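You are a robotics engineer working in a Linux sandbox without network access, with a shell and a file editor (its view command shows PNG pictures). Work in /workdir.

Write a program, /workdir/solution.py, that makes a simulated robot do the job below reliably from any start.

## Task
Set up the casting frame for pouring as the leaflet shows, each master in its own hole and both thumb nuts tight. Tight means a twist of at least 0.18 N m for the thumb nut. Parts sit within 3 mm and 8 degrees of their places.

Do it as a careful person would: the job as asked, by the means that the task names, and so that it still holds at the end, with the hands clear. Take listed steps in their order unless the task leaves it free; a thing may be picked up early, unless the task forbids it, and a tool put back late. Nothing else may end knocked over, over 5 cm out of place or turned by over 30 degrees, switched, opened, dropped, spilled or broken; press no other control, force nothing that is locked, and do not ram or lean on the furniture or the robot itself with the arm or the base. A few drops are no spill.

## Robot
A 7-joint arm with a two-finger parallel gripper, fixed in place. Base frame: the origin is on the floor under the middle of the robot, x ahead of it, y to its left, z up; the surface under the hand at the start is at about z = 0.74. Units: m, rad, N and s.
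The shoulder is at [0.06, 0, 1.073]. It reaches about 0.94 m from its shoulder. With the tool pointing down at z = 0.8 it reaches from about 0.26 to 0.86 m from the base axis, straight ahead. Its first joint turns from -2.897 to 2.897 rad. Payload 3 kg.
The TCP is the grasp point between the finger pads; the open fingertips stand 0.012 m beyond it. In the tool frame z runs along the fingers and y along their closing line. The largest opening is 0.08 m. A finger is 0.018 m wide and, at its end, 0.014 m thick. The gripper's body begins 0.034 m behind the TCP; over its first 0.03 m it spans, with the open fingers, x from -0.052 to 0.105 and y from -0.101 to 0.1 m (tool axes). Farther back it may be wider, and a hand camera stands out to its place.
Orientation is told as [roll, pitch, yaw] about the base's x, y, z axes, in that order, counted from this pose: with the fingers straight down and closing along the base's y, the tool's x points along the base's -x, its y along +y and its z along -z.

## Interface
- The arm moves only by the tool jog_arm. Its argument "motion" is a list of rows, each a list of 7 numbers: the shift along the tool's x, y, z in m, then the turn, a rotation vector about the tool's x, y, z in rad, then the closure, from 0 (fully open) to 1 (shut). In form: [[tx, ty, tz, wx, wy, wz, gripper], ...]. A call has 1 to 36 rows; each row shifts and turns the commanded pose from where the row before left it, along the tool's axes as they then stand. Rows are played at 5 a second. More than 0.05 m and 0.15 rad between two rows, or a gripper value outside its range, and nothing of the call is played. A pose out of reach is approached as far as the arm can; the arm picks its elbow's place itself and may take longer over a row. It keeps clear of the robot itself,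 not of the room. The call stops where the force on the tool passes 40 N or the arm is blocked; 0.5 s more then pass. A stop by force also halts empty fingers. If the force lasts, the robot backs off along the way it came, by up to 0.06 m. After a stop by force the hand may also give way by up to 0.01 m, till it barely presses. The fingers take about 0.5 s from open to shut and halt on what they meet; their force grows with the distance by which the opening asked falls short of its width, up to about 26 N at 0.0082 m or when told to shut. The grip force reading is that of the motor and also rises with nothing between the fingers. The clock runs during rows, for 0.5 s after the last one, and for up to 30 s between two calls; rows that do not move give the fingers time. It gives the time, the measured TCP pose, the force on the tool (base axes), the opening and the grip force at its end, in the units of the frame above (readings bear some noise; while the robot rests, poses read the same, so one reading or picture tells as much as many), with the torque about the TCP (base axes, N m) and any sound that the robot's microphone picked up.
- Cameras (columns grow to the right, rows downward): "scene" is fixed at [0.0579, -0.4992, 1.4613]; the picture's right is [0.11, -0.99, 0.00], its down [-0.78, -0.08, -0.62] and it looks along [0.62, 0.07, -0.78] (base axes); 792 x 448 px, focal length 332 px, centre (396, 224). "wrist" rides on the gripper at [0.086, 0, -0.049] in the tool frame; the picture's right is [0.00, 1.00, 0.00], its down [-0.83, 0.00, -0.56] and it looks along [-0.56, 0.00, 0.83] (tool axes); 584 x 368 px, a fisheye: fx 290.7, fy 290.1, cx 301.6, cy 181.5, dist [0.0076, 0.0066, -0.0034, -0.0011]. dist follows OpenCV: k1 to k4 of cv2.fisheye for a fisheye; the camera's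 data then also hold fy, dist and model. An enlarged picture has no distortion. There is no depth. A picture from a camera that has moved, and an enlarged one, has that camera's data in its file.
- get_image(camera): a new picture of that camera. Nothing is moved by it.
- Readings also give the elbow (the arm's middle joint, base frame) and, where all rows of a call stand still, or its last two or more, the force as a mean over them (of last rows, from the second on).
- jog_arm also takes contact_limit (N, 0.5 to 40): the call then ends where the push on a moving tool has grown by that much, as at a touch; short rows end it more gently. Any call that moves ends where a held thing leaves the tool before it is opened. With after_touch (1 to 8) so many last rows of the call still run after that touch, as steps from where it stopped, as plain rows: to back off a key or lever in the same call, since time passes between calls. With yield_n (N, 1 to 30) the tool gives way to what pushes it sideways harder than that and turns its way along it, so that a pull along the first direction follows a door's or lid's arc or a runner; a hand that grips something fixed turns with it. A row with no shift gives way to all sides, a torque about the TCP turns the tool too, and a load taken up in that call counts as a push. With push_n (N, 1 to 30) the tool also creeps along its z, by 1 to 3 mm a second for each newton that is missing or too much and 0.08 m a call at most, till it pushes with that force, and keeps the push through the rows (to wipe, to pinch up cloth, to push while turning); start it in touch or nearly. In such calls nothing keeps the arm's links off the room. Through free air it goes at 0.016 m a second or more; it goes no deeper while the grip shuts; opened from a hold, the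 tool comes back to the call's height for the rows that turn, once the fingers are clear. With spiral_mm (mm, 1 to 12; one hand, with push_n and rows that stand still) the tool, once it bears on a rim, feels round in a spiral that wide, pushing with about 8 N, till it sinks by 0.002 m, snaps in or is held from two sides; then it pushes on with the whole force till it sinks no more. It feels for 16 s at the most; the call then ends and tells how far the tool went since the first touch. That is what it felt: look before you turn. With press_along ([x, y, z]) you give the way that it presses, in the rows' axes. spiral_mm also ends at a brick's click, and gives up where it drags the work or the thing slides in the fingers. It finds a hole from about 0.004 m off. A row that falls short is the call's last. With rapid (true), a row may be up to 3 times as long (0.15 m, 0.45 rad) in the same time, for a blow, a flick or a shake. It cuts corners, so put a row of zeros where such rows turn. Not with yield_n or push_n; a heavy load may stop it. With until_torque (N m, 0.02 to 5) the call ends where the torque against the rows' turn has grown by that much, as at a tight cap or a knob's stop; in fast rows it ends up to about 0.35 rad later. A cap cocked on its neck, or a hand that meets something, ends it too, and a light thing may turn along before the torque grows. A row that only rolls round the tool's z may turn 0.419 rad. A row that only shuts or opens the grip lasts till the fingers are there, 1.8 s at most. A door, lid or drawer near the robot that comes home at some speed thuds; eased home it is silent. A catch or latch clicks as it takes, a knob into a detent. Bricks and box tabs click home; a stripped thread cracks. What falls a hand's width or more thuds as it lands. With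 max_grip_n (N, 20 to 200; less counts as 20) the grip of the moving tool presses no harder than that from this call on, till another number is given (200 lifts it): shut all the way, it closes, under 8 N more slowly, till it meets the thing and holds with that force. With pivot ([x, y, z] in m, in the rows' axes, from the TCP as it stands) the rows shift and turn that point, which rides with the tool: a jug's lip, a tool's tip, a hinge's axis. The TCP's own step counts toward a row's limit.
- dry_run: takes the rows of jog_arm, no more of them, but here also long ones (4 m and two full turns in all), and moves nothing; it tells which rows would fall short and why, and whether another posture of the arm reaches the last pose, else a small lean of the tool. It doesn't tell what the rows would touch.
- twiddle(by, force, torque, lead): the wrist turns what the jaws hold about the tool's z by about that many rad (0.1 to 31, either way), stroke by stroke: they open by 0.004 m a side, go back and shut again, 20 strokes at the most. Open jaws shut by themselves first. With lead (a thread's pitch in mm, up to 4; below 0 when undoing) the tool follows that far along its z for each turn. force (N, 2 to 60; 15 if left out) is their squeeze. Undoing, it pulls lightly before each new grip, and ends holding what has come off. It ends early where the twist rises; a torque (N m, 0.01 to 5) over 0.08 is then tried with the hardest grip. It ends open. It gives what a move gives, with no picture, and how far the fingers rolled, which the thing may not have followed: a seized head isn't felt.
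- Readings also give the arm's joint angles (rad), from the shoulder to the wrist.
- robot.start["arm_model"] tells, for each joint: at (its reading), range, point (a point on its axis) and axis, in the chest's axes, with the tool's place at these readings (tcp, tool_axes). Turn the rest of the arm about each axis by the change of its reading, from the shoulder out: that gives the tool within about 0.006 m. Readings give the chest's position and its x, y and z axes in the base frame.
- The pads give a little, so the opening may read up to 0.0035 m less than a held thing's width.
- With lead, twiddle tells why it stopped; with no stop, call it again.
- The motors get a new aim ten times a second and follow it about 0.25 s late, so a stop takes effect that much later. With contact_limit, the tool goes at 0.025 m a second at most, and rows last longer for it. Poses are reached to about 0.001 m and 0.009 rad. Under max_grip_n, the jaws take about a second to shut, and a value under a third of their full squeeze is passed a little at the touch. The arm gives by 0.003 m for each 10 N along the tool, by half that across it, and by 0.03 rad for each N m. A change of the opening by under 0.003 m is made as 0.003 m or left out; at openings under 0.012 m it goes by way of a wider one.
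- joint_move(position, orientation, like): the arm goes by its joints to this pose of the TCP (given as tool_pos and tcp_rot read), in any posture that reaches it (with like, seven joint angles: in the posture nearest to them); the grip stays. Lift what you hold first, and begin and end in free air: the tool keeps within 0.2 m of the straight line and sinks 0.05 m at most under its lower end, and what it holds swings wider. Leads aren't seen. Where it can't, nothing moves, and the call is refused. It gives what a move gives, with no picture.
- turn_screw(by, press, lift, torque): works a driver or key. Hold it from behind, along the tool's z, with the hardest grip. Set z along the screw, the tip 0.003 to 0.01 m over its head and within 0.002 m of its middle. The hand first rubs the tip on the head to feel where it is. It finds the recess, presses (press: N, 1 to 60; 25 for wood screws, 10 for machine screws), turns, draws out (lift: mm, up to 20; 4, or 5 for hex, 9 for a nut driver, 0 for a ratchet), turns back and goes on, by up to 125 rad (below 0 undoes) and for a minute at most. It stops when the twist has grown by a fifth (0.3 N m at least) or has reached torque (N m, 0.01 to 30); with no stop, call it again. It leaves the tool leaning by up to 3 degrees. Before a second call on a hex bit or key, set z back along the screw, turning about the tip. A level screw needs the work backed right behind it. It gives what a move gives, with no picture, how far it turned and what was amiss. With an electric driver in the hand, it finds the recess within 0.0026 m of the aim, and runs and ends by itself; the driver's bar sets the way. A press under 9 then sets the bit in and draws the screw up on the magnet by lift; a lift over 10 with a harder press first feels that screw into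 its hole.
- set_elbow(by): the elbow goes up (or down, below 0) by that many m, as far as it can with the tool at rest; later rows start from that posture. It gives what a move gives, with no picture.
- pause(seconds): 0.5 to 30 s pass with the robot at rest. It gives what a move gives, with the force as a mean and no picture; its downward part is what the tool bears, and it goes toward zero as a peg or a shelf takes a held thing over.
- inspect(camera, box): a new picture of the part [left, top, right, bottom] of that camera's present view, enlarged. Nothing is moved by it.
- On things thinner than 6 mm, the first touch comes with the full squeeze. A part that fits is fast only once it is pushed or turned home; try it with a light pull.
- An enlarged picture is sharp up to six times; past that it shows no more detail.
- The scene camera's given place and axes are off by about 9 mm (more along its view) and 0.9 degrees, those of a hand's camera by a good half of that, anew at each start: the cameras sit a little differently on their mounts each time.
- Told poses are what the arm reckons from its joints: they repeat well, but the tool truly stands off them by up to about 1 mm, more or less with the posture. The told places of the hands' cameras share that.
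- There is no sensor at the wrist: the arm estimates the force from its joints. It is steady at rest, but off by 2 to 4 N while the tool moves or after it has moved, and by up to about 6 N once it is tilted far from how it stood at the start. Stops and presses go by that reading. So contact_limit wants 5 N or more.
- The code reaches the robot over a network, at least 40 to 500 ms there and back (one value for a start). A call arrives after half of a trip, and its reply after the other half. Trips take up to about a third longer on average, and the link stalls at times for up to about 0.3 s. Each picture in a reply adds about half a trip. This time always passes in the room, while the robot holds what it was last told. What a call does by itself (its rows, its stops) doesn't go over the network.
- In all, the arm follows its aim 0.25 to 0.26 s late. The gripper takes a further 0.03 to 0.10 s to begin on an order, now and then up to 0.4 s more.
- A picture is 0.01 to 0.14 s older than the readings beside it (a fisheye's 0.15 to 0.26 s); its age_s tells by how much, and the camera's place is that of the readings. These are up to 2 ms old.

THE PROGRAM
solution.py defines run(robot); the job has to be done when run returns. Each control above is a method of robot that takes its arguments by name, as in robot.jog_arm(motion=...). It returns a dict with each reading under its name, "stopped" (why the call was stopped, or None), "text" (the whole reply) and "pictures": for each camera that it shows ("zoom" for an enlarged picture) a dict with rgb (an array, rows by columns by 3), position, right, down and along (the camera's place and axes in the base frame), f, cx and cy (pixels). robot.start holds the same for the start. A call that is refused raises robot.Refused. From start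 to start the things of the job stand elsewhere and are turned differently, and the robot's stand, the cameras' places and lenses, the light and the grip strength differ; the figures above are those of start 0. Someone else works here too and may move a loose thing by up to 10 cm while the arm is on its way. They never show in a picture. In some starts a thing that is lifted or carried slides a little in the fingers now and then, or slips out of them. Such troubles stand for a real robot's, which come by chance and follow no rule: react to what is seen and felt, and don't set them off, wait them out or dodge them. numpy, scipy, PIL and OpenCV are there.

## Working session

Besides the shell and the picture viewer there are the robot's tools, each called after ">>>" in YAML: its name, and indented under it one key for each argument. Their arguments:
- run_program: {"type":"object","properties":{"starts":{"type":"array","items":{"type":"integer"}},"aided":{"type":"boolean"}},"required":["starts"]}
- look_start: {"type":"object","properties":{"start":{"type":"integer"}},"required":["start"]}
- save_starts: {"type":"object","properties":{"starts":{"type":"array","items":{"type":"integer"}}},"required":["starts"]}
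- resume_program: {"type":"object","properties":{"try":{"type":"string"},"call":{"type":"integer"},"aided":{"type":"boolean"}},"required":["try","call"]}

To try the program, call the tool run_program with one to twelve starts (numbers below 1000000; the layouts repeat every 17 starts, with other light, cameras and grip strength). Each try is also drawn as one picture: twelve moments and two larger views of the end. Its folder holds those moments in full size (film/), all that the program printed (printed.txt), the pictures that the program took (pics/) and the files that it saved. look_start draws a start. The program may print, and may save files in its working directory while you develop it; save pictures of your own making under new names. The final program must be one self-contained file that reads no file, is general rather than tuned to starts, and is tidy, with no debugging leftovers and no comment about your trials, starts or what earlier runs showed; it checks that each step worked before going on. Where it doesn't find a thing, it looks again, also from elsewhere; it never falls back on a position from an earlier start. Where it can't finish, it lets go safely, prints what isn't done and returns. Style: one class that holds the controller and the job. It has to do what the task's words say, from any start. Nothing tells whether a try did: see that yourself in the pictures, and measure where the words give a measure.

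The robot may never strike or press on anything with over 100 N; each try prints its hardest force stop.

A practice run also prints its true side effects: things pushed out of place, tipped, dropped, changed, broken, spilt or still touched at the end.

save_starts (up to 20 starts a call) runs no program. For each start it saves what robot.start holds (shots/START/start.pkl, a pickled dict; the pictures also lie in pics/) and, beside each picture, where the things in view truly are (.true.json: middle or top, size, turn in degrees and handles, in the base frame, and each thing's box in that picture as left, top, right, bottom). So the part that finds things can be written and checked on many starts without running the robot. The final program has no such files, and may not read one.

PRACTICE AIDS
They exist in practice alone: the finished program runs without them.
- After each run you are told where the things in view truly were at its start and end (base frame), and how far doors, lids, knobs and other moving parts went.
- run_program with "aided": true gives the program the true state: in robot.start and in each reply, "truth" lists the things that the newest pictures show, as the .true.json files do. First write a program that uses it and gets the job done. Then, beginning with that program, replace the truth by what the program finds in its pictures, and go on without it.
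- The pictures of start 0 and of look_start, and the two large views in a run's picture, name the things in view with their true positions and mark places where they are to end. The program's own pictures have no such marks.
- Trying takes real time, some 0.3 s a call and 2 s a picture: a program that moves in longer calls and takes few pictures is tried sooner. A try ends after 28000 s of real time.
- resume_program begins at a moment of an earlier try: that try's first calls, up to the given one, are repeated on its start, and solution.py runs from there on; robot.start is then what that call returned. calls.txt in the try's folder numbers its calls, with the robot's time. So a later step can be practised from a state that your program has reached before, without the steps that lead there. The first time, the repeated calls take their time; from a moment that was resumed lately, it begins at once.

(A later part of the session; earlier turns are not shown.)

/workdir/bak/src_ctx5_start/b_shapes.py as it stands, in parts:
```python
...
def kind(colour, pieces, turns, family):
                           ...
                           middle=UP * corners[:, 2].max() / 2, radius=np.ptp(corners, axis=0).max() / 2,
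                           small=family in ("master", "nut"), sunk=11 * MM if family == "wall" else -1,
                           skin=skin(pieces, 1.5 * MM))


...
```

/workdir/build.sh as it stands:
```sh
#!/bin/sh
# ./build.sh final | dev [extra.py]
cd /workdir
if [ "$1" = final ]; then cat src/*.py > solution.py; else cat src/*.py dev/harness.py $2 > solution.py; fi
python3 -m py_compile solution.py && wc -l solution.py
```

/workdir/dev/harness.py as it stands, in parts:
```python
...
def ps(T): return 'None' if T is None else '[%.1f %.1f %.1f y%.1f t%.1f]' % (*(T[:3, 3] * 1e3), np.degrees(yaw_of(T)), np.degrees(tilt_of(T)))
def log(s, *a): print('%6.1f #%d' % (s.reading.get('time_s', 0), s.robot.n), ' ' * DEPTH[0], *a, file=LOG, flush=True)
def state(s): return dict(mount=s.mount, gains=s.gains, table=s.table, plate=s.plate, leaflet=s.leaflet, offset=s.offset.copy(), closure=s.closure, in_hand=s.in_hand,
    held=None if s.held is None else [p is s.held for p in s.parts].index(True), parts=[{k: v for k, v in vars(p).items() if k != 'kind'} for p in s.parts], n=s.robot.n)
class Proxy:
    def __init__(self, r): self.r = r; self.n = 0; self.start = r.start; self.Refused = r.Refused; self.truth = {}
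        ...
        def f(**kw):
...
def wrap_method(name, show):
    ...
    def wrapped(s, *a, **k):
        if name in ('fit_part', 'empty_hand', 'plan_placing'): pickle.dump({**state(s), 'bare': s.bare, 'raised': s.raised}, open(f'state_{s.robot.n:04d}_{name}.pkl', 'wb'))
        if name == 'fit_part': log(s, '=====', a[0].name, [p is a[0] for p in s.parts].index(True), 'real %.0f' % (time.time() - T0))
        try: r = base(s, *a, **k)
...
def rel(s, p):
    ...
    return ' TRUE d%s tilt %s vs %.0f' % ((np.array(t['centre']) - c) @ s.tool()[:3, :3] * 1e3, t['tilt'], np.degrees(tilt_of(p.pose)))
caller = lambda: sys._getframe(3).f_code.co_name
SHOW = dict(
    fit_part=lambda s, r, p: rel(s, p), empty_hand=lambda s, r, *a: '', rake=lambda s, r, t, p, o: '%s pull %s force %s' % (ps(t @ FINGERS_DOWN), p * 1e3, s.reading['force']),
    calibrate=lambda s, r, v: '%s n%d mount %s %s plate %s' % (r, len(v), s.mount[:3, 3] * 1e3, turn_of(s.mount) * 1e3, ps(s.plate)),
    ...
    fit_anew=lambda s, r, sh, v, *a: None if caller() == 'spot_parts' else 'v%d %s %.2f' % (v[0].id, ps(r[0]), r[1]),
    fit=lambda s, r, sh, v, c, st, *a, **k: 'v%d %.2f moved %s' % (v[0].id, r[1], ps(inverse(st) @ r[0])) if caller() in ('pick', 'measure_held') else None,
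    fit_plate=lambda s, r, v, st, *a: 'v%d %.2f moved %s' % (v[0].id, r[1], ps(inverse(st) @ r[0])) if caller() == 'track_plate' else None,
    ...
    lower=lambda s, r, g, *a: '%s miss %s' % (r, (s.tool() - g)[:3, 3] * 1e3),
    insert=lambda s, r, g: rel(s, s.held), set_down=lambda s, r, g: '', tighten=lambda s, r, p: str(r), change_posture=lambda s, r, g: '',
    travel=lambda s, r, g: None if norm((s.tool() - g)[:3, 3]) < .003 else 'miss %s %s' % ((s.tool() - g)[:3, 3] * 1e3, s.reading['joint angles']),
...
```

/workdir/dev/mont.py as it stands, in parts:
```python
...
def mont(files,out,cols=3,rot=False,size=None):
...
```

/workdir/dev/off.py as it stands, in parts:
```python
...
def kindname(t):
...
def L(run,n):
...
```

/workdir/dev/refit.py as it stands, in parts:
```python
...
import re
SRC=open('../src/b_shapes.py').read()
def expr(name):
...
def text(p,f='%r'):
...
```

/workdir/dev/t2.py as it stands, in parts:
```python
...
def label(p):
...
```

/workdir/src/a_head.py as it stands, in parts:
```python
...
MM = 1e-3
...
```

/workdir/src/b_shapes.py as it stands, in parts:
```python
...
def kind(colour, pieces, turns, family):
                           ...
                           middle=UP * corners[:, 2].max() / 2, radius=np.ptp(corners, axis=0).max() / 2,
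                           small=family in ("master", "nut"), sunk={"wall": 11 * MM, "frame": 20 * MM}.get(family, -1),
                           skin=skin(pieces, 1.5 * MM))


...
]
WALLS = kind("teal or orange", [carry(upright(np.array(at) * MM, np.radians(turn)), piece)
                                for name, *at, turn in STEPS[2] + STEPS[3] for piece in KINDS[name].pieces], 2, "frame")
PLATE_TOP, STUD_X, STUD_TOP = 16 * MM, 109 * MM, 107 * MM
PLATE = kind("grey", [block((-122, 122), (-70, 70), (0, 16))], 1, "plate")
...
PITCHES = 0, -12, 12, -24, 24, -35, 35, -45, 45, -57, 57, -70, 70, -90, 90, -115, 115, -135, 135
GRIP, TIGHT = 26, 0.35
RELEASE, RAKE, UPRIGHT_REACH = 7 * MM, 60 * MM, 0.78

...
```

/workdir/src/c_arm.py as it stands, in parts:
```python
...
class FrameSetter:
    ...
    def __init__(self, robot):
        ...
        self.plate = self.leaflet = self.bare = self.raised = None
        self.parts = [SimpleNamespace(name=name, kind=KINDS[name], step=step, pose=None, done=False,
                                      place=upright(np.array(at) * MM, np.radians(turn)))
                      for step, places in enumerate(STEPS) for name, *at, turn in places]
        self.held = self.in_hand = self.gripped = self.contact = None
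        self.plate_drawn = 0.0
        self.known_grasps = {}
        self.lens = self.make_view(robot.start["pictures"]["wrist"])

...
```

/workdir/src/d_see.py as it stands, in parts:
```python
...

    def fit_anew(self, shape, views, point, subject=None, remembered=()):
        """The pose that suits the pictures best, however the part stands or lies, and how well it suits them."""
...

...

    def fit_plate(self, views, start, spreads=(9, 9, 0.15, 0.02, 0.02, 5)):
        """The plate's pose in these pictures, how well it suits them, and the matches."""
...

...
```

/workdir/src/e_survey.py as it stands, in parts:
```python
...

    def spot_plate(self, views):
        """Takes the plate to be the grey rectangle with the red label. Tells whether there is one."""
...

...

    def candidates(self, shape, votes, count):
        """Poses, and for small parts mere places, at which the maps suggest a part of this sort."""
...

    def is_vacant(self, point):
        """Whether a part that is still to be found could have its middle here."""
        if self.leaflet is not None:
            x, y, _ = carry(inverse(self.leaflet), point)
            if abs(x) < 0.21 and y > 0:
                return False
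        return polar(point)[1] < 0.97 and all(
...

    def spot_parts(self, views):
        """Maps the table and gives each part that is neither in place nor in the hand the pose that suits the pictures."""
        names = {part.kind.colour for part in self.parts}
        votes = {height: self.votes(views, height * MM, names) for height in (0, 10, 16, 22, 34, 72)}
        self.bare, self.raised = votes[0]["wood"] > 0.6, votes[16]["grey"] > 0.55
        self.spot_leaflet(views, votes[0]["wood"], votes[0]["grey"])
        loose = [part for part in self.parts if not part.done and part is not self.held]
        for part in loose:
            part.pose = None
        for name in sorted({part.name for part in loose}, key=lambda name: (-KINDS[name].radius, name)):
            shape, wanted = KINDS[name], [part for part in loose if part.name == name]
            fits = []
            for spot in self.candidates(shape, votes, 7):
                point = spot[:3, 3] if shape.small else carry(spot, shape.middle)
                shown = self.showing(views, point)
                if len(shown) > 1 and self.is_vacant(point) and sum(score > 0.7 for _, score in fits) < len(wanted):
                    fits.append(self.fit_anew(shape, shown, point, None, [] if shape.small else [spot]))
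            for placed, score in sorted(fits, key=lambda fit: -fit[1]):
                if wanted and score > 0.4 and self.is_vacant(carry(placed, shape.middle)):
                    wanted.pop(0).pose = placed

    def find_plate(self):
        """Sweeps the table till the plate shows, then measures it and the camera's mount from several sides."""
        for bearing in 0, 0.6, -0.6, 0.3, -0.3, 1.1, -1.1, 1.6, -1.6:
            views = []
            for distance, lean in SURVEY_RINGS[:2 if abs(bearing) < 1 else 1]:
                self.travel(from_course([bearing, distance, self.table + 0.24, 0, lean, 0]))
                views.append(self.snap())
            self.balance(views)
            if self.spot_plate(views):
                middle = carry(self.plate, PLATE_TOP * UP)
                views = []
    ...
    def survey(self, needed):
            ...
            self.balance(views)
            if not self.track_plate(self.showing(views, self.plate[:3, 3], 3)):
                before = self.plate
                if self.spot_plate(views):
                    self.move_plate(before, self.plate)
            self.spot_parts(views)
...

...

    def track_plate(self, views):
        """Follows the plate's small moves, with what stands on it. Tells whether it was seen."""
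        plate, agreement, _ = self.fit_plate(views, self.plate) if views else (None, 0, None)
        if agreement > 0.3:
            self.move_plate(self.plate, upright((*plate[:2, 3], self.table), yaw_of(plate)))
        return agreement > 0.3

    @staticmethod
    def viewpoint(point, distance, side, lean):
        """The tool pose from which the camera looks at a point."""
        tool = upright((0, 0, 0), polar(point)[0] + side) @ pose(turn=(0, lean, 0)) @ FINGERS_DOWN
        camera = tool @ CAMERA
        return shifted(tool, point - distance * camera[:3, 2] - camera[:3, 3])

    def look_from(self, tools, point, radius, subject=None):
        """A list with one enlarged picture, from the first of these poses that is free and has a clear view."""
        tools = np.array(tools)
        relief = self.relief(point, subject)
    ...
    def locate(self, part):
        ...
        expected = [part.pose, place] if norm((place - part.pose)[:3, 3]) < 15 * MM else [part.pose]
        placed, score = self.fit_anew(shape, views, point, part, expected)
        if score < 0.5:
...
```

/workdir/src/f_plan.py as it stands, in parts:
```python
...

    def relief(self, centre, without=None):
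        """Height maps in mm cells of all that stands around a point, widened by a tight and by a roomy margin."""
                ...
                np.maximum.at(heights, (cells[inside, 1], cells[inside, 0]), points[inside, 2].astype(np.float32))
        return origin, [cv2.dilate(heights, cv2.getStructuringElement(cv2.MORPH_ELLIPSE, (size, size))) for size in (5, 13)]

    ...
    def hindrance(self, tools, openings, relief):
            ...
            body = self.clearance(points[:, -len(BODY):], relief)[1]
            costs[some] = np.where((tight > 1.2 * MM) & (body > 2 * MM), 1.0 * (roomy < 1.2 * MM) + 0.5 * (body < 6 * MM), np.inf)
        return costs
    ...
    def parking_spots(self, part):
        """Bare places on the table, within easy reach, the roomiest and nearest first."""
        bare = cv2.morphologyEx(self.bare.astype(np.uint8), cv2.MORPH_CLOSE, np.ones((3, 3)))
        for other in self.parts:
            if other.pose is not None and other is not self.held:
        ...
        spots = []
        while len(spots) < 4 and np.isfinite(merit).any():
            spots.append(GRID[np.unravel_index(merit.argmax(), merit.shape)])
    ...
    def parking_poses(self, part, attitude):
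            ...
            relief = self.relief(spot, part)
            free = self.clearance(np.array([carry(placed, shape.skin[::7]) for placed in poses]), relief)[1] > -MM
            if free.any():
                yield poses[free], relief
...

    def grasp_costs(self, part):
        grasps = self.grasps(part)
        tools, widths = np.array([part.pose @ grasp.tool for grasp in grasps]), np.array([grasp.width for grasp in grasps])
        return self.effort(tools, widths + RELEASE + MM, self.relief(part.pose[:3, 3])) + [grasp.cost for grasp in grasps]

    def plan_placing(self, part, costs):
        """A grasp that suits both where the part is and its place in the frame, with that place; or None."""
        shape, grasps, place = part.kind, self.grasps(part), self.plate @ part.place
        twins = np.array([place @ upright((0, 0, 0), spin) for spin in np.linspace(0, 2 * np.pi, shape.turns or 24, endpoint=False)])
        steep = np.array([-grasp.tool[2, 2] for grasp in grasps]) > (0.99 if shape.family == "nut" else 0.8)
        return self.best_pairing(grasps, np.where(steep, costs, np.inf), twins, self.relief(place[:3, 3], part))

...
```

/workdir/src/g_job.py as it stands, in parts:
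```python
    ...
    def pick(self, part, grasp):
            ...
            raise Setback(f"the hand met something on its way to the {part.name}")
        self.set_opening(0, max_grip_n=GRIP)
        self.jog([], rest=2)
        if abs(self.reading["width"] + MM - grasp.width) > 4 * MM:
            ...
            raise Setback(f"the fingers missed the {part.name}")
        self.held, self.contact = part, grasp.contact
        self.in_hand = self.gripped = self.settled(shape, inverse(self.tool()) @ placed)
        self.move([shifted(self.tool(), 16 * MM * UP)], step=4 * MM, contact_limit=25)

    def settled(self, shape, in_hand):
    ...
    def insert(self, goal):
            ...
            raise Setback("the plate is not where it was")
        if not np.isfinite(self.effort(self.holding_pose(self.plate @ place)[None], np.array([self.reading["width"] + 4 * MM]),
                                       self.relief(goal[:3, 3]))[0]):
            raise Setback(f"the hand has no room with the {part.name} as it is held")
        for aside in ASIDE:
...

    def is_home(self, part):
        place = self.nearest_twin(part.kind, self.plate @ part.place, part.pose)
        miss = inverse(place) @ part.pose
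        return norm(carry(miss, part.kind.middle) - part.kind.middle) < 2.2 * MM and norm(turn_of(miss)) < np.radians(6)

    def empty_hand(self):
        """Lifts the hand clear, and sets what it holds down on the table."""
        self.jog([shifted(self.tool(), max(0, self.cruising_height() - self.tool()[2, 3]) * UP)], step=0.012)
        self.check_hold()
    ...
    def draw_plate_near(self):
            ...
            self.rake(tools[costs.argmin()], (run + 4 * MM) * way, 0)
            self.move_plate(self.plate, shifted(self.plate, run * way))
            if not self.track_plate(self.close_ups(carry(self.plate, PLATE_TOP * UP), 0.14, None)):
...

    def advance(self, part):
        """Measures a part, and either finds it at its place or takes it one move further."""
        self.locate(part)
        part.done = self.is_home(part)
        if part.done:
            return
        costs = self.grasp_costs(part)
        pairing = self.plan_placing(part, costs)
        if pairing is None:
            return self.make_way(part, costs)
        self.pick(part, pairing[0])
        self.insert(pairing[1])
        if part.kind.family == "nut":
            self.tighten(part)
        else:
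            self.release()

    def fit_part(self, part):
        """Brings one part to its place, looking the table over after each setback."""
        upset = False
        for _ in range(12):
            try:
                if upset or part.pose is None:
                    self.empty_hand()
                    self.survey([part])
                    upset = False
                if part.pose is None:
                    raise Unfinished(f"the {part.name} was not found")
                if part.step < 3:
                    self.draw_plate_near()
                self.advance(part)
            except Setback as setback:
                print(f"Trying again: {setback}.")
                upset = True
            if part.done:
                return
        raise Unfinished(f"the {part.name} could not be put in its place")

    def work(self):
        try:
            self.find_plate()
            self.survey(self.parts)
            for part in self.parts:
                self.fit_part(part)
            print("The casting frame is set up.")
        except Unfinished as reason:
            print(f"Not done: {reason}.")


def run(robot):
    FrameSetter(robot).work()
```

```bash
cd /workdir && cat > dev/ed.py <<'E'
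import re
def sub(f, a, b, n=1):
    p='/workdir/src/'+f; t=open(p).read()
    assert t.count(a)>=1, (f,a)
    assert n==0 or t.count(a)==n, (f,a,t.count(a))
    open(p,'w').write(t.replace(a,b))
def method(f, name, text):
    """replace a whole method (with its decorator) by text"""
    p='/workdir/src/'+f; t=open(p).read()
    m=re.search(r'(    @staticmethod\n)?    def %s\(.*?(?=\n\n    (?:def |@|# ----)|\n\n\ndef |\n?\Z)'%name, t, re.S)
    assert m,(f,name)
    new=t[:m.start()]+text.strip('\n')+t[m.end():]
    if not text.strip(): new=t[:m.start()].rstrip('\n')+t[m.end():]
    open(p,'w').write(new)
E
python3 - <<'E'
import sys; sys.path.insert(0,'/workdir/dev')
from ed import *
sub('b_shapes.py','''WALLS = kind("teal or orange", [carry(upright(np.array(at) * MM, np.radians(turn)), piece)
                                for name, *at, turn in STEPS[2] + STEPS[3] for piece in KINDS[name].pieces], 2, "frame")
''','')
sub('b_shapes.py','''sunk={"wall": 11 * MM, "frame": 20 * MM}.get(family, -1),''','''sunk=11 * MM if family == "wall" else -1,''')
sub('b_shapes.py','GRIP, TIGHT = 26, 0.35\n','GRIP, TIGHT, LEAD = 26, 0.35, 1.25 * MM\nLEVEL = 9, 9, 0.15, 0.02, 0.02, 5\n')
sub('d_see.py','spreads=(9, 9, 0.15, 0.02, 0.02, 5)):','spreads=LEVEL):')
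sub('c_arm.py','''pose=None, done=False,
                                      place=''','''pose=None, done=False, moves=0, tried=[],
                                      place=''')
sub('c_arm.py','''        self.plate_drawn = 0.0
''','''        self.plate_drawn = 0.0
        self.unsure, self.reviewed_steps = True, 1
''')

method('d_see.py','fit_anew','''
    def plausibility(self, shape, placed):
        """Speaks for a small part that stands, and that rests on the table, in a hole or on the plate."""
        gaps = carry(placed, shape.corners)[:, 2].min() - self.table - np.array([0, 10 * MM, PLATE_TOP])
        return -shape.small * (25 * min(*np.abs(gaps), 4 * MM) + 0.03 * (tilt_of(placed) > 0.5))

    def fit_anew(self, shape, views, point, remembered, subject=None):
        """The pose that suits the pictures best, however the part stands or lies, and how well it suits them."""
        def best_of(fits):
            return max(fits, key=lambda fit: fit[1] + self.plausibility(shape, fit[0]))

        covers = [self.cover(view, point, subject) for view in views]
        spreads = (9, 9, 9, 9, 9, 20) if shape.small else (9, 9, 3, 1.5, 1.5, 5)
        guesses = [pose((*point[:2], self.table)), *self.guess_poses(shape, views, covers, point)] if shape.small else []
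        placed, score = best_of([self.fit(shape, views, covers, start, spreads) for start in [*guesses, *remembered]]
                                + [self.fit(shape, views, covers, start, (2, 2, 2, 3, 3, 5), coarse=()) for start in remembered])
        if shape.turns == 1:
            spun = [self.fit(shape, views, covers, placed @ upright((0, 0, 0), spin), spreads, coarse=(4, 3))
                    for spin in np.arange(1, 8) * np.pi / 4]
            placed, score = best_of([(placed, score), *spun])
        if tilt_of(placed) < 0.06 and abs(placed[2, 3] - self.table) < 2 * MM:
            standing = upright((*carry(placed, shape.middle)[:2], self.table), yaw_of(placed))
            placed, score = self.fit(shape, views, covers, standing, (9, 9, 0.1, 0.1, 0.1, 20), coarse=())
        return placed, score
''')

method('e_survey.py','spot_plate','''
    def plate_spots(self, views, yaws):
        """Poses at which the maps show a rectangle of the plate's size with a red label."""
        votes = self.votes(views, PLATE_TOP, ["label"])
        template = [(votes["grey"], 1, -122, 122, -70, 70), (votes["wood"], -1, -122, 122, -70, 70),
                    (votes["label"], 1, -24, 24, -66, -54), (votes["wood"], 0.5, -145, 145, -95, 95)]
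        return [shifted(spot, self.table * UP) for score, spot in self.spots(template, yaws, 3, 0.05) if score > 0.4]

    def spot_plate(self, views):
        """Takes the plate to be the first spot whose edges and label the pictures confirm. Tells whether there is one."""
        for spot in self.plate_spots(views, range(0, 360, 4)):
            for view in self.showing(views, spot[:3, 3], 2):
                plate, agreement, _ = self.fit_plate([view], spot, (9, 9, 9, 1.5, 1.5, 5))
                if agreement > 0.5 and self.filling(LABEL, [view], [self.hand_cover(view)], plate) > 0.4:
                    self.plate = upright((*plate[:2, 3], self.table), yaw_of(plate))
                    return True
        return False

    def follow_plate(self, views):
        """Finds the plate again, where it was or where it has been moved to."""
        before = self.plate
        if not self.track_plate(self.showing(views, before[:3, 3], 3)):
            for spot in self.plate_spots(views, np.degrees(yaw_of(before)) + np.arange(-60, 61, 4)):
                self.move_plate(spot)
                if self.track_plate(self.showing(views, spot[:3, 3], 3)):
                    return
            self.move_plate(before)
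''')
method('e_survey.py','candidates','''
    def candidates(self, shape, votes):
        """Poses at which the maps suggest a part of this sort."""
        def poses(template, yaws, count, height=0):
            return [shifted(spot, (self.table + height * MM) * UP) for score, spot in self.spots(template, yaws, count) if score > 0.2]

        maps = {height: layer[shape.colour] * self.in_workspace(GRID) for height, layer in votes.items()}
        if shape.family == "wall":
            half, filled = shape.radius / MM, (maps[22] + maps[34] + 2 * maps[72]) / 4
            return poses([(filled, 1, -half, half, -3, 3), (filled, -0.5, -half - 30, half + 30, -16, 16)], range(0, 180, 3), 7, 6)
        if shape.family == "bar":
            return [spot for level, height in ((10, 0), (90, 81)) for spot in poses(
                [(maps[level], 1, -119, 119, -9, 9), (maps[level], -1, -150, 150, -30, 30)], range(0, 180, 3), 5, height)]
        filled = np.maximum.reduce([maps[10], maps[22], maps[34]])
        return poses([(filled, 1, -6, 6, -6, 6), (filled, -1, -34, 34, -34, 34)], [0], 14)

    def in_workspace(self, points):
        """Whether points are near enough to the robot, and not on or behind the leaflet."""
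        near = norm((points - SHOULDER)[..., :2]) < 0.97
        if self.leaflet is None:
            return near
        x, y, _ = np.moveaxis(carry(inverse(self.leaflet), points), -1, 0)
        return near & ((np.abs(x) > 0.21) | (y < 0))
''')
method('e_survey.py','is_vacant','''
    def is_vacant(self, point):
        """Whether a part that is still to be found could have its middle here."""
        return self.in_workspace(point) and all(
            norm(carry(part.pose, part.kind.middle) - point) > 13 * MM for part in self.parts if part.pose is not None)
''')
method('e_survey.py','spot_parts','''
    def spot_parts(self, views):
        """Maps the table and gives each part that is not in place the pose that suits the pictures."""
        names = {part.kind.colour for part in self.parts}
        votes = {height: self.votes(views, height * MM, names) for height in (0, 10, 16, 22, 34, 72, 90)}
        self.bare = cv2.morphologyEx(np.uint8(votes[0]["wood"] > 0.6), cv2.MORPH_CLOSE, np.ones((3, 3)))
        grey = cv2.morphologyEx(np.uint8(votes[16]["grey"] > 0.55), cv2.MORPH_CLOSE, np.ones((3, 3)))
        self.raised = grey & cv2.dilate(cv2.erode(grey, np.ones((9, 9))), np.ones((13, 13)))
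        self.spot_leaflet(views, votes[0]["wood"], votes[0]["grey"])
        loose = [part for part in self.parts if not part.done]
        for part in loose:
            part.pose = None
        for name in sorted({part.name for part in loose}, key=lambda name: (-KINDS[name].radius, name)):
            shape, wanted = KINDS[name], [part for part in loose if part.name == name]
            fits = []
            for spot in [self.plate @ part.place for part in wanted if part.tried] + self.candidates(shape, votes):
                point = carry(spot, shape.middle)
                shown = self.showing(views, point)
                found = [placed for placed, score in fits if score > 0.7]
                if (len(shown) > 1 and self.is_vacant(point) and len(found) < len(wanted)
                        and all(norm(carry(placed, shape.middle) - point) > 13 * MM for placed in found)):
                    fits.append(self.fit_anew(shape, shown, point, [spot]))
            self.assign(wanted, fits)

    def assign(self, wanted, fits):
        """Hands the best fits to the wanted parts of one sort; a fit at a part's own place goes to that part."""
        for placed, score in sorted(fits, key=lambda fit: -fit[1]):
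            if wanted and score > 0.4 and self.is_vacant(carry(placed, wanted[0].kind.middle)):
                at_place = [norm((self.plate @ part.place - placed)[:3, 3]) < 15 * MM for part in wanted]
                wanted.pop(int(np.argmax(at_place))).pose = placed
''')
method('e_survey.py','survey','''
    def survey(self):
        """Looks the table over, from other places each time, till all parts are found."""
        if self.bare is None:
            self.find_plate()
        views = []
        for shift, wide in (0, 1), (0.17, 1.1), (-0.17, 1.25):
            centre = polar(self.plate[:3, 3])[0] + shift
            for way, (distance, lean) in zip((0.36, -0.3), SURVEY_RINGS):
                for bearing in centre + wide * way * np.arange(-2, 3):
                    self.travel(from_course([bearing, distance + 0.2 * shift, self.table + 0.23, 0, lean, 2 * shift]))
                    views.append(self.snap())
            self.balance(views)
            self.follow_plate(views)
            self.spot_parts(views)
            if all(part.pose is not None for part in self.parts):
                return
''')
method('e_survey.py','move_plate','''
    def move_plate(self, plate):
        for part in self.parts:
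            if part.done:
                part.pose = plate @ inverse(self.plate) @ part.pose
        self.plate = plate
''')
method('e_survey.py','track_plate','''
    def track_plate(self, views):
        """Follows the plate's small moves, by its edges or by the walls that hide them. Tells whether it was seen."""
        if not views:
            return False
        boxed = [part for part in self.parts if part.done and part.kind.family in ("master", "wall")]
        walls = [part for part in boxed if part.kind.family == "wall"]
        if len(walls) < 3:
            plate, agreement, _ = self.fit_plate(views, self.plate)
        else:
            frame = SimpleNamespace(colour="teal or orange", sunk=20 * MM,
                                    pieces=[carry(wall.place, piece) for wall in walls for piece in wall.kind.pieces])
            plate, agreement = self.fit(frame, views, [self.cover(view, None, *boxed) for view in views], self.plate, LEVEL)
        if agreement > 0.4:
            self.move_plate(upright((*plate[:2, 3], self.table), yaw_of(plate)))
        return agreement > 0.4
''')
sub('e_survey.py','self.fit_anew(shape, views, point, part, expected)','self.fit_anew(shape, views, point, expected, part)')

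# ---- planning
sub('f_plan.py','def relief(self, centre, without=None):','def relief(self, centre, without=None, margins=(2, 6)):')
sub('f_plan.py','''cv2.getStructuringElement(cv2.MORPH_ELLIPSE, (size, size))) for size in (5, 13)]''','''cv2.getStructuringElement(cv2.MORPH_ELLIPSE, (2 * margin + 1,) * 2))
                        for margin in margins]''')
sub('f_plan.py','''            costs[some] = np.where((tight > 1.2 * MM) & (body > 2 * MM), 1.0 * (roomy < 1.2 * MM) + 0.5 * (body < 6 * MM), np.inf)''',
'''            squeeze = np.interp(roomy / MM, (0, 1.2, 4), (1.2, 0.4, 0)) + np.interp(body / MM, (2, 9), (0.8, 0))
            costs[some] = np.where((tight > 1.2 * MM) & (body > 2 * MM), squeeze, np.inf)''')
sub('f_plan.py','''        bare = cv2.morphologyEx(self.bare.astype(np.uint8), cv2.MORPH_CLOSE, np.ones((3, 3)))
''','''        bare = self.bare.copy()
''')
sub('f_plan.py','while len(spots) < 4 and','while len(spots) < 8 and')
sub('f_plan.py','''            free = self.clearance(np.array([carry(placed, shape.skin[::7]) for placed in poses]), relief)[1] > -MM
''','''            points = np.array([carry(placed, shape.skin[::7]) for placed in poses])
            free = (self.clearance(points, relief)[1] > -MM) & self.look_up(self.bare, (points - GRID[0, 0])[..., :2] / CELL, 0).all(1)
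''')
method('f_plan.py','grasp_costs','''
    def grasp_costs(self, part):
        """What each grasp costs where the part is now; those like one that was tried before cost more."""
        grasps = self.grasps(part)
        tools, widths = np.array([grasp.tool for grasp in grasps]), np.array([grasp.width for grasp in grasps])
        costs = self.effort(part.pose @ tools, widths + RELEASE + MM, self.relief(part.pose[:3, 3])) + [grasp.cost for grasp in grasps]
        for tried in part.tried:
            near = norm(np.array([grasp.contact for grasp in grasps]) - tried.contact) < 3 * MM
            costs += 0.4 * (near & (np.abs(tools[:, :3, 1] @ tried.tool[:3, 1]) > 0.93))
        return costs
''')

# ---- job
sub('g_job.py','''        self.set_opening(0, max_grip_n=GRIP)
''','''        part.tried.append(grasp)
        self.set_opening(0, max_grip_n=GRIP)
''')
sub('g_job.py','''        if not np.isfinite(self.effort(self.holding_pose(self.plate @ place)[None], np.array([self.reading["width"] + 4 * MM]),
                                       self.relief(goal[:3, 3]))[0]):
''','''        seated = shifted(self.holding_pose(self.plate @ place), 2 * MM * UP)
        if np.isinf(self.effort(seated[None], np.array([self.reading["width"] + 4 * MM]), self.relief(goal[:3, 3], margins=(1, 1)))[0]):
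''')
method('g_job.py','tighten','''
    def sight_nut(self, nut):
        """Measures a nut on its stud. Gives the pose in which the upright hand, rolled as now, grips it."""
        view = self.snap(carry(nut.pose, nut.kind.middle), 30 * MM)
        placed, score = self.fit(nut.kind, [view], [self.hand_cover(view)], pose(nut.pose[:3, 3]), (1.5, 1.5, 2, 1, 1, 1), coarse=(4, 2))
        if score < 0.5:
            nut.done = False
            raise Setback("a thumb nut is not seen on its stud")
        nut.pose = placed
        return upright(placed[:3, 3] + 16 * MM * UP, yaw_of(view.tool @ FINGERS_DOWN)) @ FINGERS_DOWN

    def straddle(self, nut):
        """Brings the open fingers down round a nut on its stud."""
        self.withdraw()
        self.set_opening(0.048)
        self.travel(upright(nut.pose[:3, 3] + 45 * MM * UP, polar(nut.pose[:3, 3])[0]) @ FINGERS_DOWN)
        if self.lower(self.sight_nut(nut)):
            raise Setback("the hand met something on its way to a thumb nut")

    def turn_nut(self, nut, by):
        """Turns the nut between the fingers down its stud. Tells whether its twist rose to the torque."""
        self.reading = self.robot.twiddle(by=float(by), force=15, torque=TIGHT, lead=LEAD / MM)
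        stopped = self.reading["stopped"] or ""
        self.set_opening(0.048)
        if stopped and "twist" not in stopped:
            raise Setback(f"a thumb nut could not be turned: {stopped}")
        return bool(stopped)

    def run_down(self, nut):
        """Runs a nut to just over its seat: any further, and it would tip the bar while the other end is free."""
        self.straddle(nut)
        for _ in range(8):
            self.move([self.sight_nut(nut)], step=2 * MM, rest=1)
            gap = nut.pose[2, 3] - (self.plate @ nut.place)[2, 3]
            if gap < 1.6 * MM:
                return
            if self.turn_nut(nut, min(12, (gap - 1.2 * MM) / LEAD * 2 * np.pi)) and gap > 5 * MM:
                break
        raise Setback("a thumb nut does not run down its stud")

    def tighten_nuts(self):
        """Runs both nuts down, then turns them by turns till each stops at the torque."""
        nuts = [part for part in self.parts if part.kind.family == "nut"]
        for nut in nuts:
            self.run_down(nut)
        firm = 0
        for nut in nuts * 9:
            self.straddle(nut)
            firm = firm + 1 if self.turn_nut(nut, 3) else 0
            if firm == 3:
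                return self.withdraw()
        raise Setback("the thumb nuts do not get tight")
''')
sub('g_job.py','self.move_plate(self.plate, shifted(self.plate, run * way))','self.move_plate(shifted(self.plate, run * way))')
method('g_job.py','is_home','''
    def is_home(self, part):
        """Whether a part sits at its place; for a nut it is enough to be on its stud."""
        miss = inverse(self.nearest_twin(part.kind, self.plate @ part.place, part.pose)) @ part.pose
        x, y, z = carry(miss, part.kind.middle) - part.kind.middle
        highest, steepest = (11 * MM, 10) if part.kind.family == "nut" else (2 * MM, 6)
        return np.hypot(x, y) < 2.6 * MM and -3 * MM < z < highest and norm(turn_of(miss)) < np.radians(steepest)
''')
method('g_job.py','advance','''
    def advance(self, part):
        """Measures a part, and either finds it at its place or takes it one move further."""
        part.moves += 1
        if part.moves > 16:
            raise Unfinished(f"the {part.name} could not be put in its place")
        if part.pose is None:
            raise Setback(f"the {part.name} was not found")
        if part.step < 3:
            self.draw_plate_near()
        self.locate(part)
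        part.done = self.is_home(part)
        if part.done:
            return
        costs = self.grasp_costs(part)
        pairing = self.plan_placing(part, costs)
        if pairing is None:
            return self.make_way(part, costs)
        self.pick(part, pairing[0])
        self.insert(pairing[1])
        self.release()

    def review(self):
        """Looks the frame over and takes back as not done what is plainly in view but not at its place."""
        views = self.close_ups(carry(self.plate, 50 * MM * UP), 0.13, None)
        if not self.track_plate(views):
            raise Setback("the plate is not where it was")
        for part in [part for part in self.parts if part.done]:
            covers = [self.cover(view, carry(part.pose, part.kind.middle), part) for view in views]
            silhouettes = np.array([self.outline(view, part.kind.pieces, part.pose)[0].sum() for view in views])
            visible = np.array([(self.outline(view, part.kind.pieces, part.pose)[0] > hidden).sum() for view, hidden in zip(views, covers)])
            if (visible > 0.7 * silhouettes).sum() >= 2:
                part.pose, score = self.fit(part.kind, views, covers, part.pose, (1.5, 1.5, 1.5, 2, 2, 5), coarse=(3,))
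                part.done = score > 0.4 and self.is_home(part)
        return all(part.done for part in self.parts if part.step <= self.reviewed_steps)

    def proceed(self):
        """Does what the job needs next. Tells whether the job is finished."""
        if self.unsure:
            self.empty_hand()
            self.survey()
            self.unsure = False
        part = next((part for part in self.parts if not part.done), None)
        if (len(STEPS) if part is None else part.step) > self.reviewed_steps:
            self.reviewed_steps += self.review()
        elif part is not None:
            self.advance(part)
        else:
            self.tighten_nuts()
            return self.review()
        return False

    def stand_clear(self):
        """Lets go of what is still held, on the table if there is room, and lifts the open hand."""
        try:
            self.empty_hand()
        except (Setback, Unfinished):
            if self.held is not None:
                self.jog([shifted(self.tool(), (self.table - self.tool()[2, 3]) * UP)], step=4 * MM, contact_limit=6)
                self.held = None
                self.set_opening(self.reading["width"] + RELEASE)
        self.jog([shifted(self.tool(), max(0, self.table + 0.22 - self.tool()[2, 3]) * UP)], step=0.012, rest=2)
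''')
method('g_job.py','fit_part','')
method('g_job.py','work','''
    def work(self):
        try:
            for _ in range(30):
                try:
                    while not self.proceed():
                        pass
                    print("The casting frame is set up.")
                    break
                except Setback as setback:
                    print(f"Trying again: {setback}.")
                    self.unsure = True
            else:
                raise Unfinished("there were too many setbacks")
        except Unfinished as reason:
            left = [part.name for part in self.parts if not part.done]
            print(f"Not done, since {reason}. Not in place: {', '.join(left) or 'nothing'}. The nuts may not be tight.")
        self.stand_clear()
''')
sub('g_job.py','''                part.pose = None
                return self.rake(*raking, RAKE)''','''                self.unsure = True
                return self.rake(*raking, RAKE)''')
E
sed -n '/def make_way/,$p' src/g_job.py
```

```text
    def make_way(self, part, costs):
        """Parks a part for a new grasp, rakes the bar nearer, or parks a neighbour that is in the way."""
        if part.kind.family == "bar":
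            raking = self.plan_raking(part)
            if raking:
                self.unsure = True
                return self.rake(*raking, RAKE)
        neighbours = [other for other in self.parts if other.kind.small and not other.done and other.pose is not None
                      and norm((other.pose - part.pose)[:3, 3]) < part.kind.radius + 0.08]
        for other in sorted(neighbours, key=lambda other: norm((other.pose - part.pose)[:3, 3])):
            if other is not part:
                self.locate(other)
            pairing = self.plan_parking(other, self.grasps(other), costs if other is part else self.grasp_costs(other))
            if pairing:
                self.pick(other, pairing[0])
                return self.set_down(pairing[1])
        raise Setback(f"there is no way to grasp the {part.name}")

    def advance(self, part):
        """Measures a part, and either finds it at its place or takes it one move further."""
        part.moves += 1
        if part.moves > 16:
            raise Unfinished(f"the {part.name} could not be put in its place")
        if part.pose is None:
            raise Setback(f"the {part.name} was not found")
        if part.step < 3:
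            self.draw_plate_near()
        self.locate(part)
        part.done = self.is_home(part)
        if part.done:
            return
        costs = self.grasp_costs(part)
        pairing = self.plan_placing(part, costs)
        if pairing is None:
            return self.make_way(part, costs)
        self.pick(part, pairing[0])
        self.insert(pairing[1])
        self.release()

    def review(self):
        """Looks the frame over and takes back as not done what is plainly in view but not at its place."""
        views = self.close_ups(carry(self.plate, 50 * MM * UP), 0.13, None)
        if not self.track_plate(views):
            raise Setback("the plate is not where it was")
        for part in [part for part in self.parts if part.done]:
            covers = [self.cover(view, carry(part.pose, part.kind.middle), part) for view in views]
            silhouettes = np.array([self.outline(view, part.kind.pieces, part.pose)[0].sum() for view in views])
            visible = np.array([(self.outline(view, part.kind.pieces, part.pose)[0] > hidden).sum() for view, hidden in zip(views, covers)])
            if (visible > 0.7 * silhouettes).sum() >= 2:
                part.pose, score = self.fit(part.kind, views, covers, part.pose, (1.5, 1.5, 1.5, 2, 2, 5), coarse=(3,))
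                part.done = score > 0.4 and self.is_home(part)
        return all(part.done for part in self.parts if part.step <= self.reviewed_steps)

    def proceed(self):
        """Does what the job needs next. Tells whether the job is finished."""
        if self.unsure:
            self.empty_hand()
            self.survey()
            self.unsure = False
        part = next((part for part in self.parts if not part.done), None)
        if (len(STEPS) if part is None else part.step) > self.reviewed_steps:
            self.reviewed_steps += self.review()
        elif part is not None:
            self.advance(part)
        else:
            self.tighten_nuts()
            return self.review()
        return False

    def stand_clear(self):
        """Lets go of what is still held, on the table if there is room, and lifts the open hand."""
        try:
            self.empty_hand()
        except (Setback, Unfinished):
            if self.held is not None:
                self.jog([shifted(self.tool(), (self.table - self.tool()[2, 3]) * UP)], step=4 * MM, contact_limit=6)
                self.held = None
                self.set_opening(self.reading["width"] + RELEASE)
        self.jog([shifted(self.tool(), max(0, self.table + 0.22 - self.tool()[2, 3]) * UP)], step=0.012, rest=2)

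    def work(self):
        try:
            for _ in range(30):
                try:
                    while not self.proceed():
                        pass
                    print("The casting frame is set up.")
                    break
                except Setback as setback:
                    print(f"Trying again: {setback}.")
                    self.unsure = True
            else:
                raise Unfinished("there were too many setbacks")
        except Unfinished as reason:
            left = [part.name for part in self.parts if not part.done]
            print(f"Not done, since {reason}. Not in place: {', '.join(left) or 'nothing'}. The nuts may not be tight.")
        self.stand_clear()


def run(robot):
    FrameSetter(robot).work()
```

```bash
cd /workdir && python3 - <<'E'
import sys; sys.path.insert(0,'/workdir/dev')
from ed import *
sub('c_arm.py','self.unsure, self.reviewed_steps = True, 1','self.unsure, self.tight, self.reviewed = True, False, 1')
sub('g_job.py','''        return all(part.done for part in self.parts if part.step <= self.reviewed_steps)
''','')
sub('g_job.py','''            silhouettes = np.array([self.outline(view, part.kind.pieces, part.pose)[0].sum() for view in views])
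            visible = np.array([(self.outline(view, part.kind.pieces, part.pose)[0] > hidden).sum() for view, hidden in zip(views, covers)])
            if (visible > 0.7 * silhouettes).sum() >= 2:
''','''            masks = [self.outline(view, part.kind.pieces, part.pose)[0] for view in views]
            if sum((mask > hidden).sum() > 0.6 * mask.sum() for mask, hidden in zip(masks, covers)) > 1:
''')
sub('g_job.py','''        if (len(STEPS) if part is None else part.step) > self.reviewed_steps:
            self.reviewed_steps += self.review()
        elif part is not None:
            self.advance(part)
        else:
            self.tighten_nuts()
            return self.review()
        return False
''','''        progress = len(STEPS) + self.tight if part is None else part.step
        if progress > self.reviewed:
            self.review()
            self.reviewed = progress
        elif part is not None:
            self.advance(part)
        elif not self.tight:
            self.tighten_nuts()
        else:
            return True
        return False
''')
sub('g_job.py','''            if firm == 3:
                return self.withdraw()
''','''            if firm == 3:
                self.tight = True
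                return self.withdraw()
''')
sub('g_job.py','''        highest, steepest = (11 * MM, 10) if part.kind.family == "nut" else (2 * MM, 6)
        return np.hypot(x, y) < 2.6 * MM and -3 * MM < z < highest and norm(turn_of(miss)) < np.radians(steepest)''',
'''        aside, above, turned = (6, 12, 15) if part.kind.family == "nut" else (2.6, 2, 6)
        return np.hypot(x, y) < aside * MM and -4 * MM < z < above * MM and norm(turn_of(miss)) < np.radians(turned)''')
sub('g_job.py','''        self.held, self.contact = part, grasp.contact
''','''        self.held, self.contact, self.tight = part, grasp.contact, False
''')
sub('g_job.py','''        self.move([shifted(self.tool(), 16 * MM * UP)], step=4 * MM, contact_limit=25)
''','''        stopped = self.jog([shifted(self.tool(), 16 * MM * UP)], step=4 * MM, contact_limit=25)
        self.check_hold()
        if stopped:
            self.release()
            raise Setback(f"the {part.name} does not come free")
''')
sub('g_job.py','''            left = [part.name for part in self.parts if not part.done]
            print(f"Not done, since {reason}. Not in place: {', '.join(left) or 'nothing'}. The nuts may not be tight.")
''','''            left = [f"placing the {part.name}" for part in self.parts if not part.done] + ["tightening the nuts"] * (not self.tight)
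            print(f"Stopped, since {reason}. Not done: {', '.join(left) or 'the last check'}.")
''')

t=open('/workdir/dev/harness.py').read()
t=t.replace("n=s.robot.n)\n","n=s.robot.n,\n    gripped=s.gripped, contact=s.contact, plate_drawn=s.plate_drawn, unsure=s.unsure, tight=s.tight, reviewed=s.reviewed)\n")
t=t.replace("""('fit_part', 'empty_hand', 'plan_placing'): pickle""","""('advance', 'empty_hand', 'plan_placing', 'tighten_nuts', 'review'): pickle""")
t=t.replace("""if name == 'fit_part': log(s, '=====', a[0].name,""","""if name in ('tighten_nuts', 'review', 'stand_clear'): log(s, '=====', name)
        if name == 'advance': log(s, '=====', a[0].name, 'move', a[0].moves,""")
t=t.replace("fit_part=lambda s, r, p: rel(s, p), ","advance=lambda *a: None, tighten_nuts=lambda *a: None, review=lambda s, r: [p.name for p in s.parts if not p.done and p.step < s.reviewed + 1], stand_clear=lambda s, r: final_truth(s), ")
t=t.replace("if caller() in ('pick', 'measure_held') else None","if caller() in ('pick', 'measure_held', 'track_plate', 'review', 'sight_nut') else None")
t=t.replace("tighten=lambda s, r, p: str(r),","turn_nut=lambda s, r, p, by: '%.1f %s tool %s' % (by, r, ps(inverse(p.pose) @ s.tool() @ FINGERS_DOWN)), sight_nut=lambda s, r, p: rel(s, p) + nut_truth(s),")
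t=t.replace("caller = lambda","""def nut_truth(s): return ' TRUE ' + str([(t['name'][:5], t['foot_top_z'][0], t['tilt'], t['yaw']) for t in s.robot.truth or [] if t['name'] in ('thumb nut', 'clamp bar', 'casting plate')])
def final_truth(s): return ' '.join('%s %s' % (p.name, rel(s, p)) for p in s.parts if p.done and p.step > 1)
caller = lambda""")
open('/workdir/dev/harness.py','w').write(t)
E
./build.sh dev; cat dev/t15.py; cat dev/t19.py
```

```text
1657 solution.py
from off import *
import json
def load(k):
    class R: start=pickle.load(open(f'../shots/{k}/start.pkl','rb'))
    s=FrameSetter(R); T={}
    for f in glob.glob(f'../shots/{k}/pics/*.true.json'):
        d=json.load(open(f)); d=d if isinstance(d,list) else d.get('things',d)
        for t in d: T[(t['name'],tuple(t['centre']))]=t
    T=list(T.values()); s.plate=tpose([t for t in T if 'plate' in t['name']][0])
    for p in s.parts:
        t=[t for t in T if kindname(t)==p.name][0]; T.remove(t); p.pose=tpose(t)
        if t['tilt']>5: p.pose=upright((*t['centre'][:2],.7525),k)@pose(turn=(1.5,0,0))@pose(-p.kind.middle)
    s.raised=np.zeros(GRID.shape[:2],bool); s.bare=(np.abs(carry(inverse(s.plate),GRID)[...,:2])>[.125,.075]).any(-1)&(np.abs(wrap(np.arctan2(GRID[...,1],GRID[...,0]-.06)-polar(s.plate[:3,3])[0]))<.8)
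    return s
G={}
for k in map(int,sys.argv[1:]):
    s=load(k); s.known_grasps=G; out=[]; t0=time.time()
    for p in s.parts:
        if os.environ.get('ONLY') and os.environ['ONLY'] not in p.name: p.pose=s.plate@p.place; continue
        txt=p.name[:5]
        for i in range(5):
            c=s.grasp_costs(p); r=s.plan_placing(p,c); direct=r is not None
            if not direct and p.kind.small: r=s.plan_parking(p,s.grasps(p),c)
            if not direct and p.kind.family=='bar':
                r=s.plan_raking(p)
                if r:
                    x=carry(inverse(p.pose),r[0][:3,3])[0]; txt+=' R%.0f/%.0f/%.0f'%(x*1e3,np.degrees(np.arccos(-r[0][2,2])),norm(r[1])*1e3); x-=np.clip(x,-.044,.044); sd=np.sign(r[1]@p.pose[:3,1]); d=norm(r[1])-.005
                    p.pose=p.pose@upright((0,sd*d/(1+(x/.065)**2),0),sd*d*x/(x*x+.065**2)); continue
            if r is None: txt+=' FAIL'; p.pose=s.plate@p.place; break
            g,goal=r
            tool=goal@g.tool; h=s.hindrance(tool[None],np.array([g.width+RELEASE]),s.relief(goal[:3,3],p))[0]
            txt+=' %s%.0f/%.0f/%.0f%s'%('' if direct else 'P',g.tool[2 if p.kind.family in('master','nut') else 0,3]*1e3,np.degrees(np.arccos(min(1,-g.tool[2,2]))),g.width*1e3,'*'*int(2*h)); p.pose=goal
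            if direct: break
        out.append(txt)
    print(k,'%.0fs'%(time.time()-t0),' | '.join(out))
print({k:len(v) for k,v in G.items()})
from off import *
run=sys.argv[1]; n0=int(sys.argv[2]); name=sys.argv[3]
s,_=L(run,n0+9); vs=[L(run,n0+i)[1] for i in range(10)]; print([v.tag for v in vs]); s.balance(vs)
votes={h:s.votes(vs,h*MM,{KINDS[name].colour}) for h in (0,10,16,22,34,72)}
for p in s.parts: p.pose=None
K=KINDS[name]
for spot in s.candidates(K,votes,12):
    pt=spot[:3,3] if K.small else carry(spot,K.middle); sh=s.showing(vs,pt)
    T,sc=s.fit_anew(K,sh,pt,None,[] if K.small else [spot]) if len(sh)>1 else (None,0)
    print(np.round(pt*1e3),len(sh),ps(T),'%.2f'%sc)
im=np.hstack([votes[h][K.colour][100:420,150:360] for h in (10,22,34)]); cv2.imwrite('../m.png',cv2.resize(im[::-1]*255,None,fx=2,fy=2))
```

```bash
cd /workdir/dev && cat > t22.py <<'E'
# survey offline: t22.py run[:first picture] ...
from off import *
ims=[]
for a in sys.argv[1:]:
    run,_,n0=a.partition(':'); fs=sorted(glob.glob(f'../runs/{run}/v_*_survey.pkl')); ids=[int(f.split('_')[-2]) for f in fs]; ids=[i for i in ids if i>=int(n0 or 0)][:10]
    s,_=L(run,ids[-1]); vs=[L(run,i)[1] for i in ids]; s.held=None; s.balance(vs); t0=time.time(); before=s.plate
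    if os.environ.get('MOVE'): s.move_plate(shifted(before,[.05,-.06,0])@upright((0,0,0),.2))
    s.follow_plate(vs); print(a,'plate',ps(inverse(before)@s.plate)); s.spot_parts(vs)
    T={(t['name'],tuple(t['centre'])):t for v in vs for t in v.truth or []}.values(); out=[]
    for p in s.parts:
        if p.done: continue
        if p.pose is None: out.append(p.name+' MISSING'); continue
        c=carry(p.pose,p.kind.middle); ts=[t for t in T if kindname(t)==p.name]
        if ts:
            t=min(ts,key=lambda t:norm(t['centre']-c)); d=norm(t['centre']-c)*1e3; dt=abs(np.degrees(tilt_of(p.pose))-t['tilt'])
            if d>4 or dt>8: out.append('%s off %.0f tilt %.0f'%(p.name,d,dt))
    print('  %.0fs'%(time.time()-t0),out)
    im=np.dstack([s.raised*255,s.bare*110,s.in_workspace(GRID)*70]).astype(np.uint8)[90:435,150:380]; ims.append(cv2.resize(im.transpose(1,0,2)[::-1,::-1],None,fx=2,fy=2,interpolation=0))
mont(ims,'../m.png',3,False,None)
E
python3 t22.py 012_start1 012_start2 012_start4 012_start7 012_start8 012_start16 015_start0 015_start3; MOVE=1 python3 t22.py 015_start3:366 015_start3:100 015_start3:600 | grep -v xx; python3 t22.py 012_start1 012_start4 012_start7 012_start8 015_start3 015_start3:366 > /dev/null
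```

```text
015_start3:366 plate [-0.1 -0.7 0.0 y-0.8 t0.0]
  10s []
015_start3:100 plate [-0.4 -0.8 0.0 y0.2 t0.0]
  48s ['rabbit off 3 tilt 12', 'short wall off 4 tilt 0', 'clamp bar off 858 tilt 3', 'thumb nut off 2 tilt 40']
015_start3:600 plate [-19.9 12.6 0.0 y-3.7 t0.0]
  8s ['thumb nut MISSING']Traceback (most recent call last):
  File "/workdir/dev/t22.py", line 6, in <module>
    s,_=L(run,ids[-1]); vs=[L(run,i)[1] for i in ids]; s.held=None; s.balance(vs); t0=time.time(); before=s.plate
              ~~~^^^^
IndexError: list index out of range
Traceback (most recent call last):
  File "/workdir/dev/t22.py", line 6, in <module>
    s,_=L(run,ids[-1]); vs=[L(run,i)[1] for i in ids]; s.held=None; s.balance(vs); t0=time.time(); before=s.plate
              ~~~^^^^
IndexError: list index out of range
```

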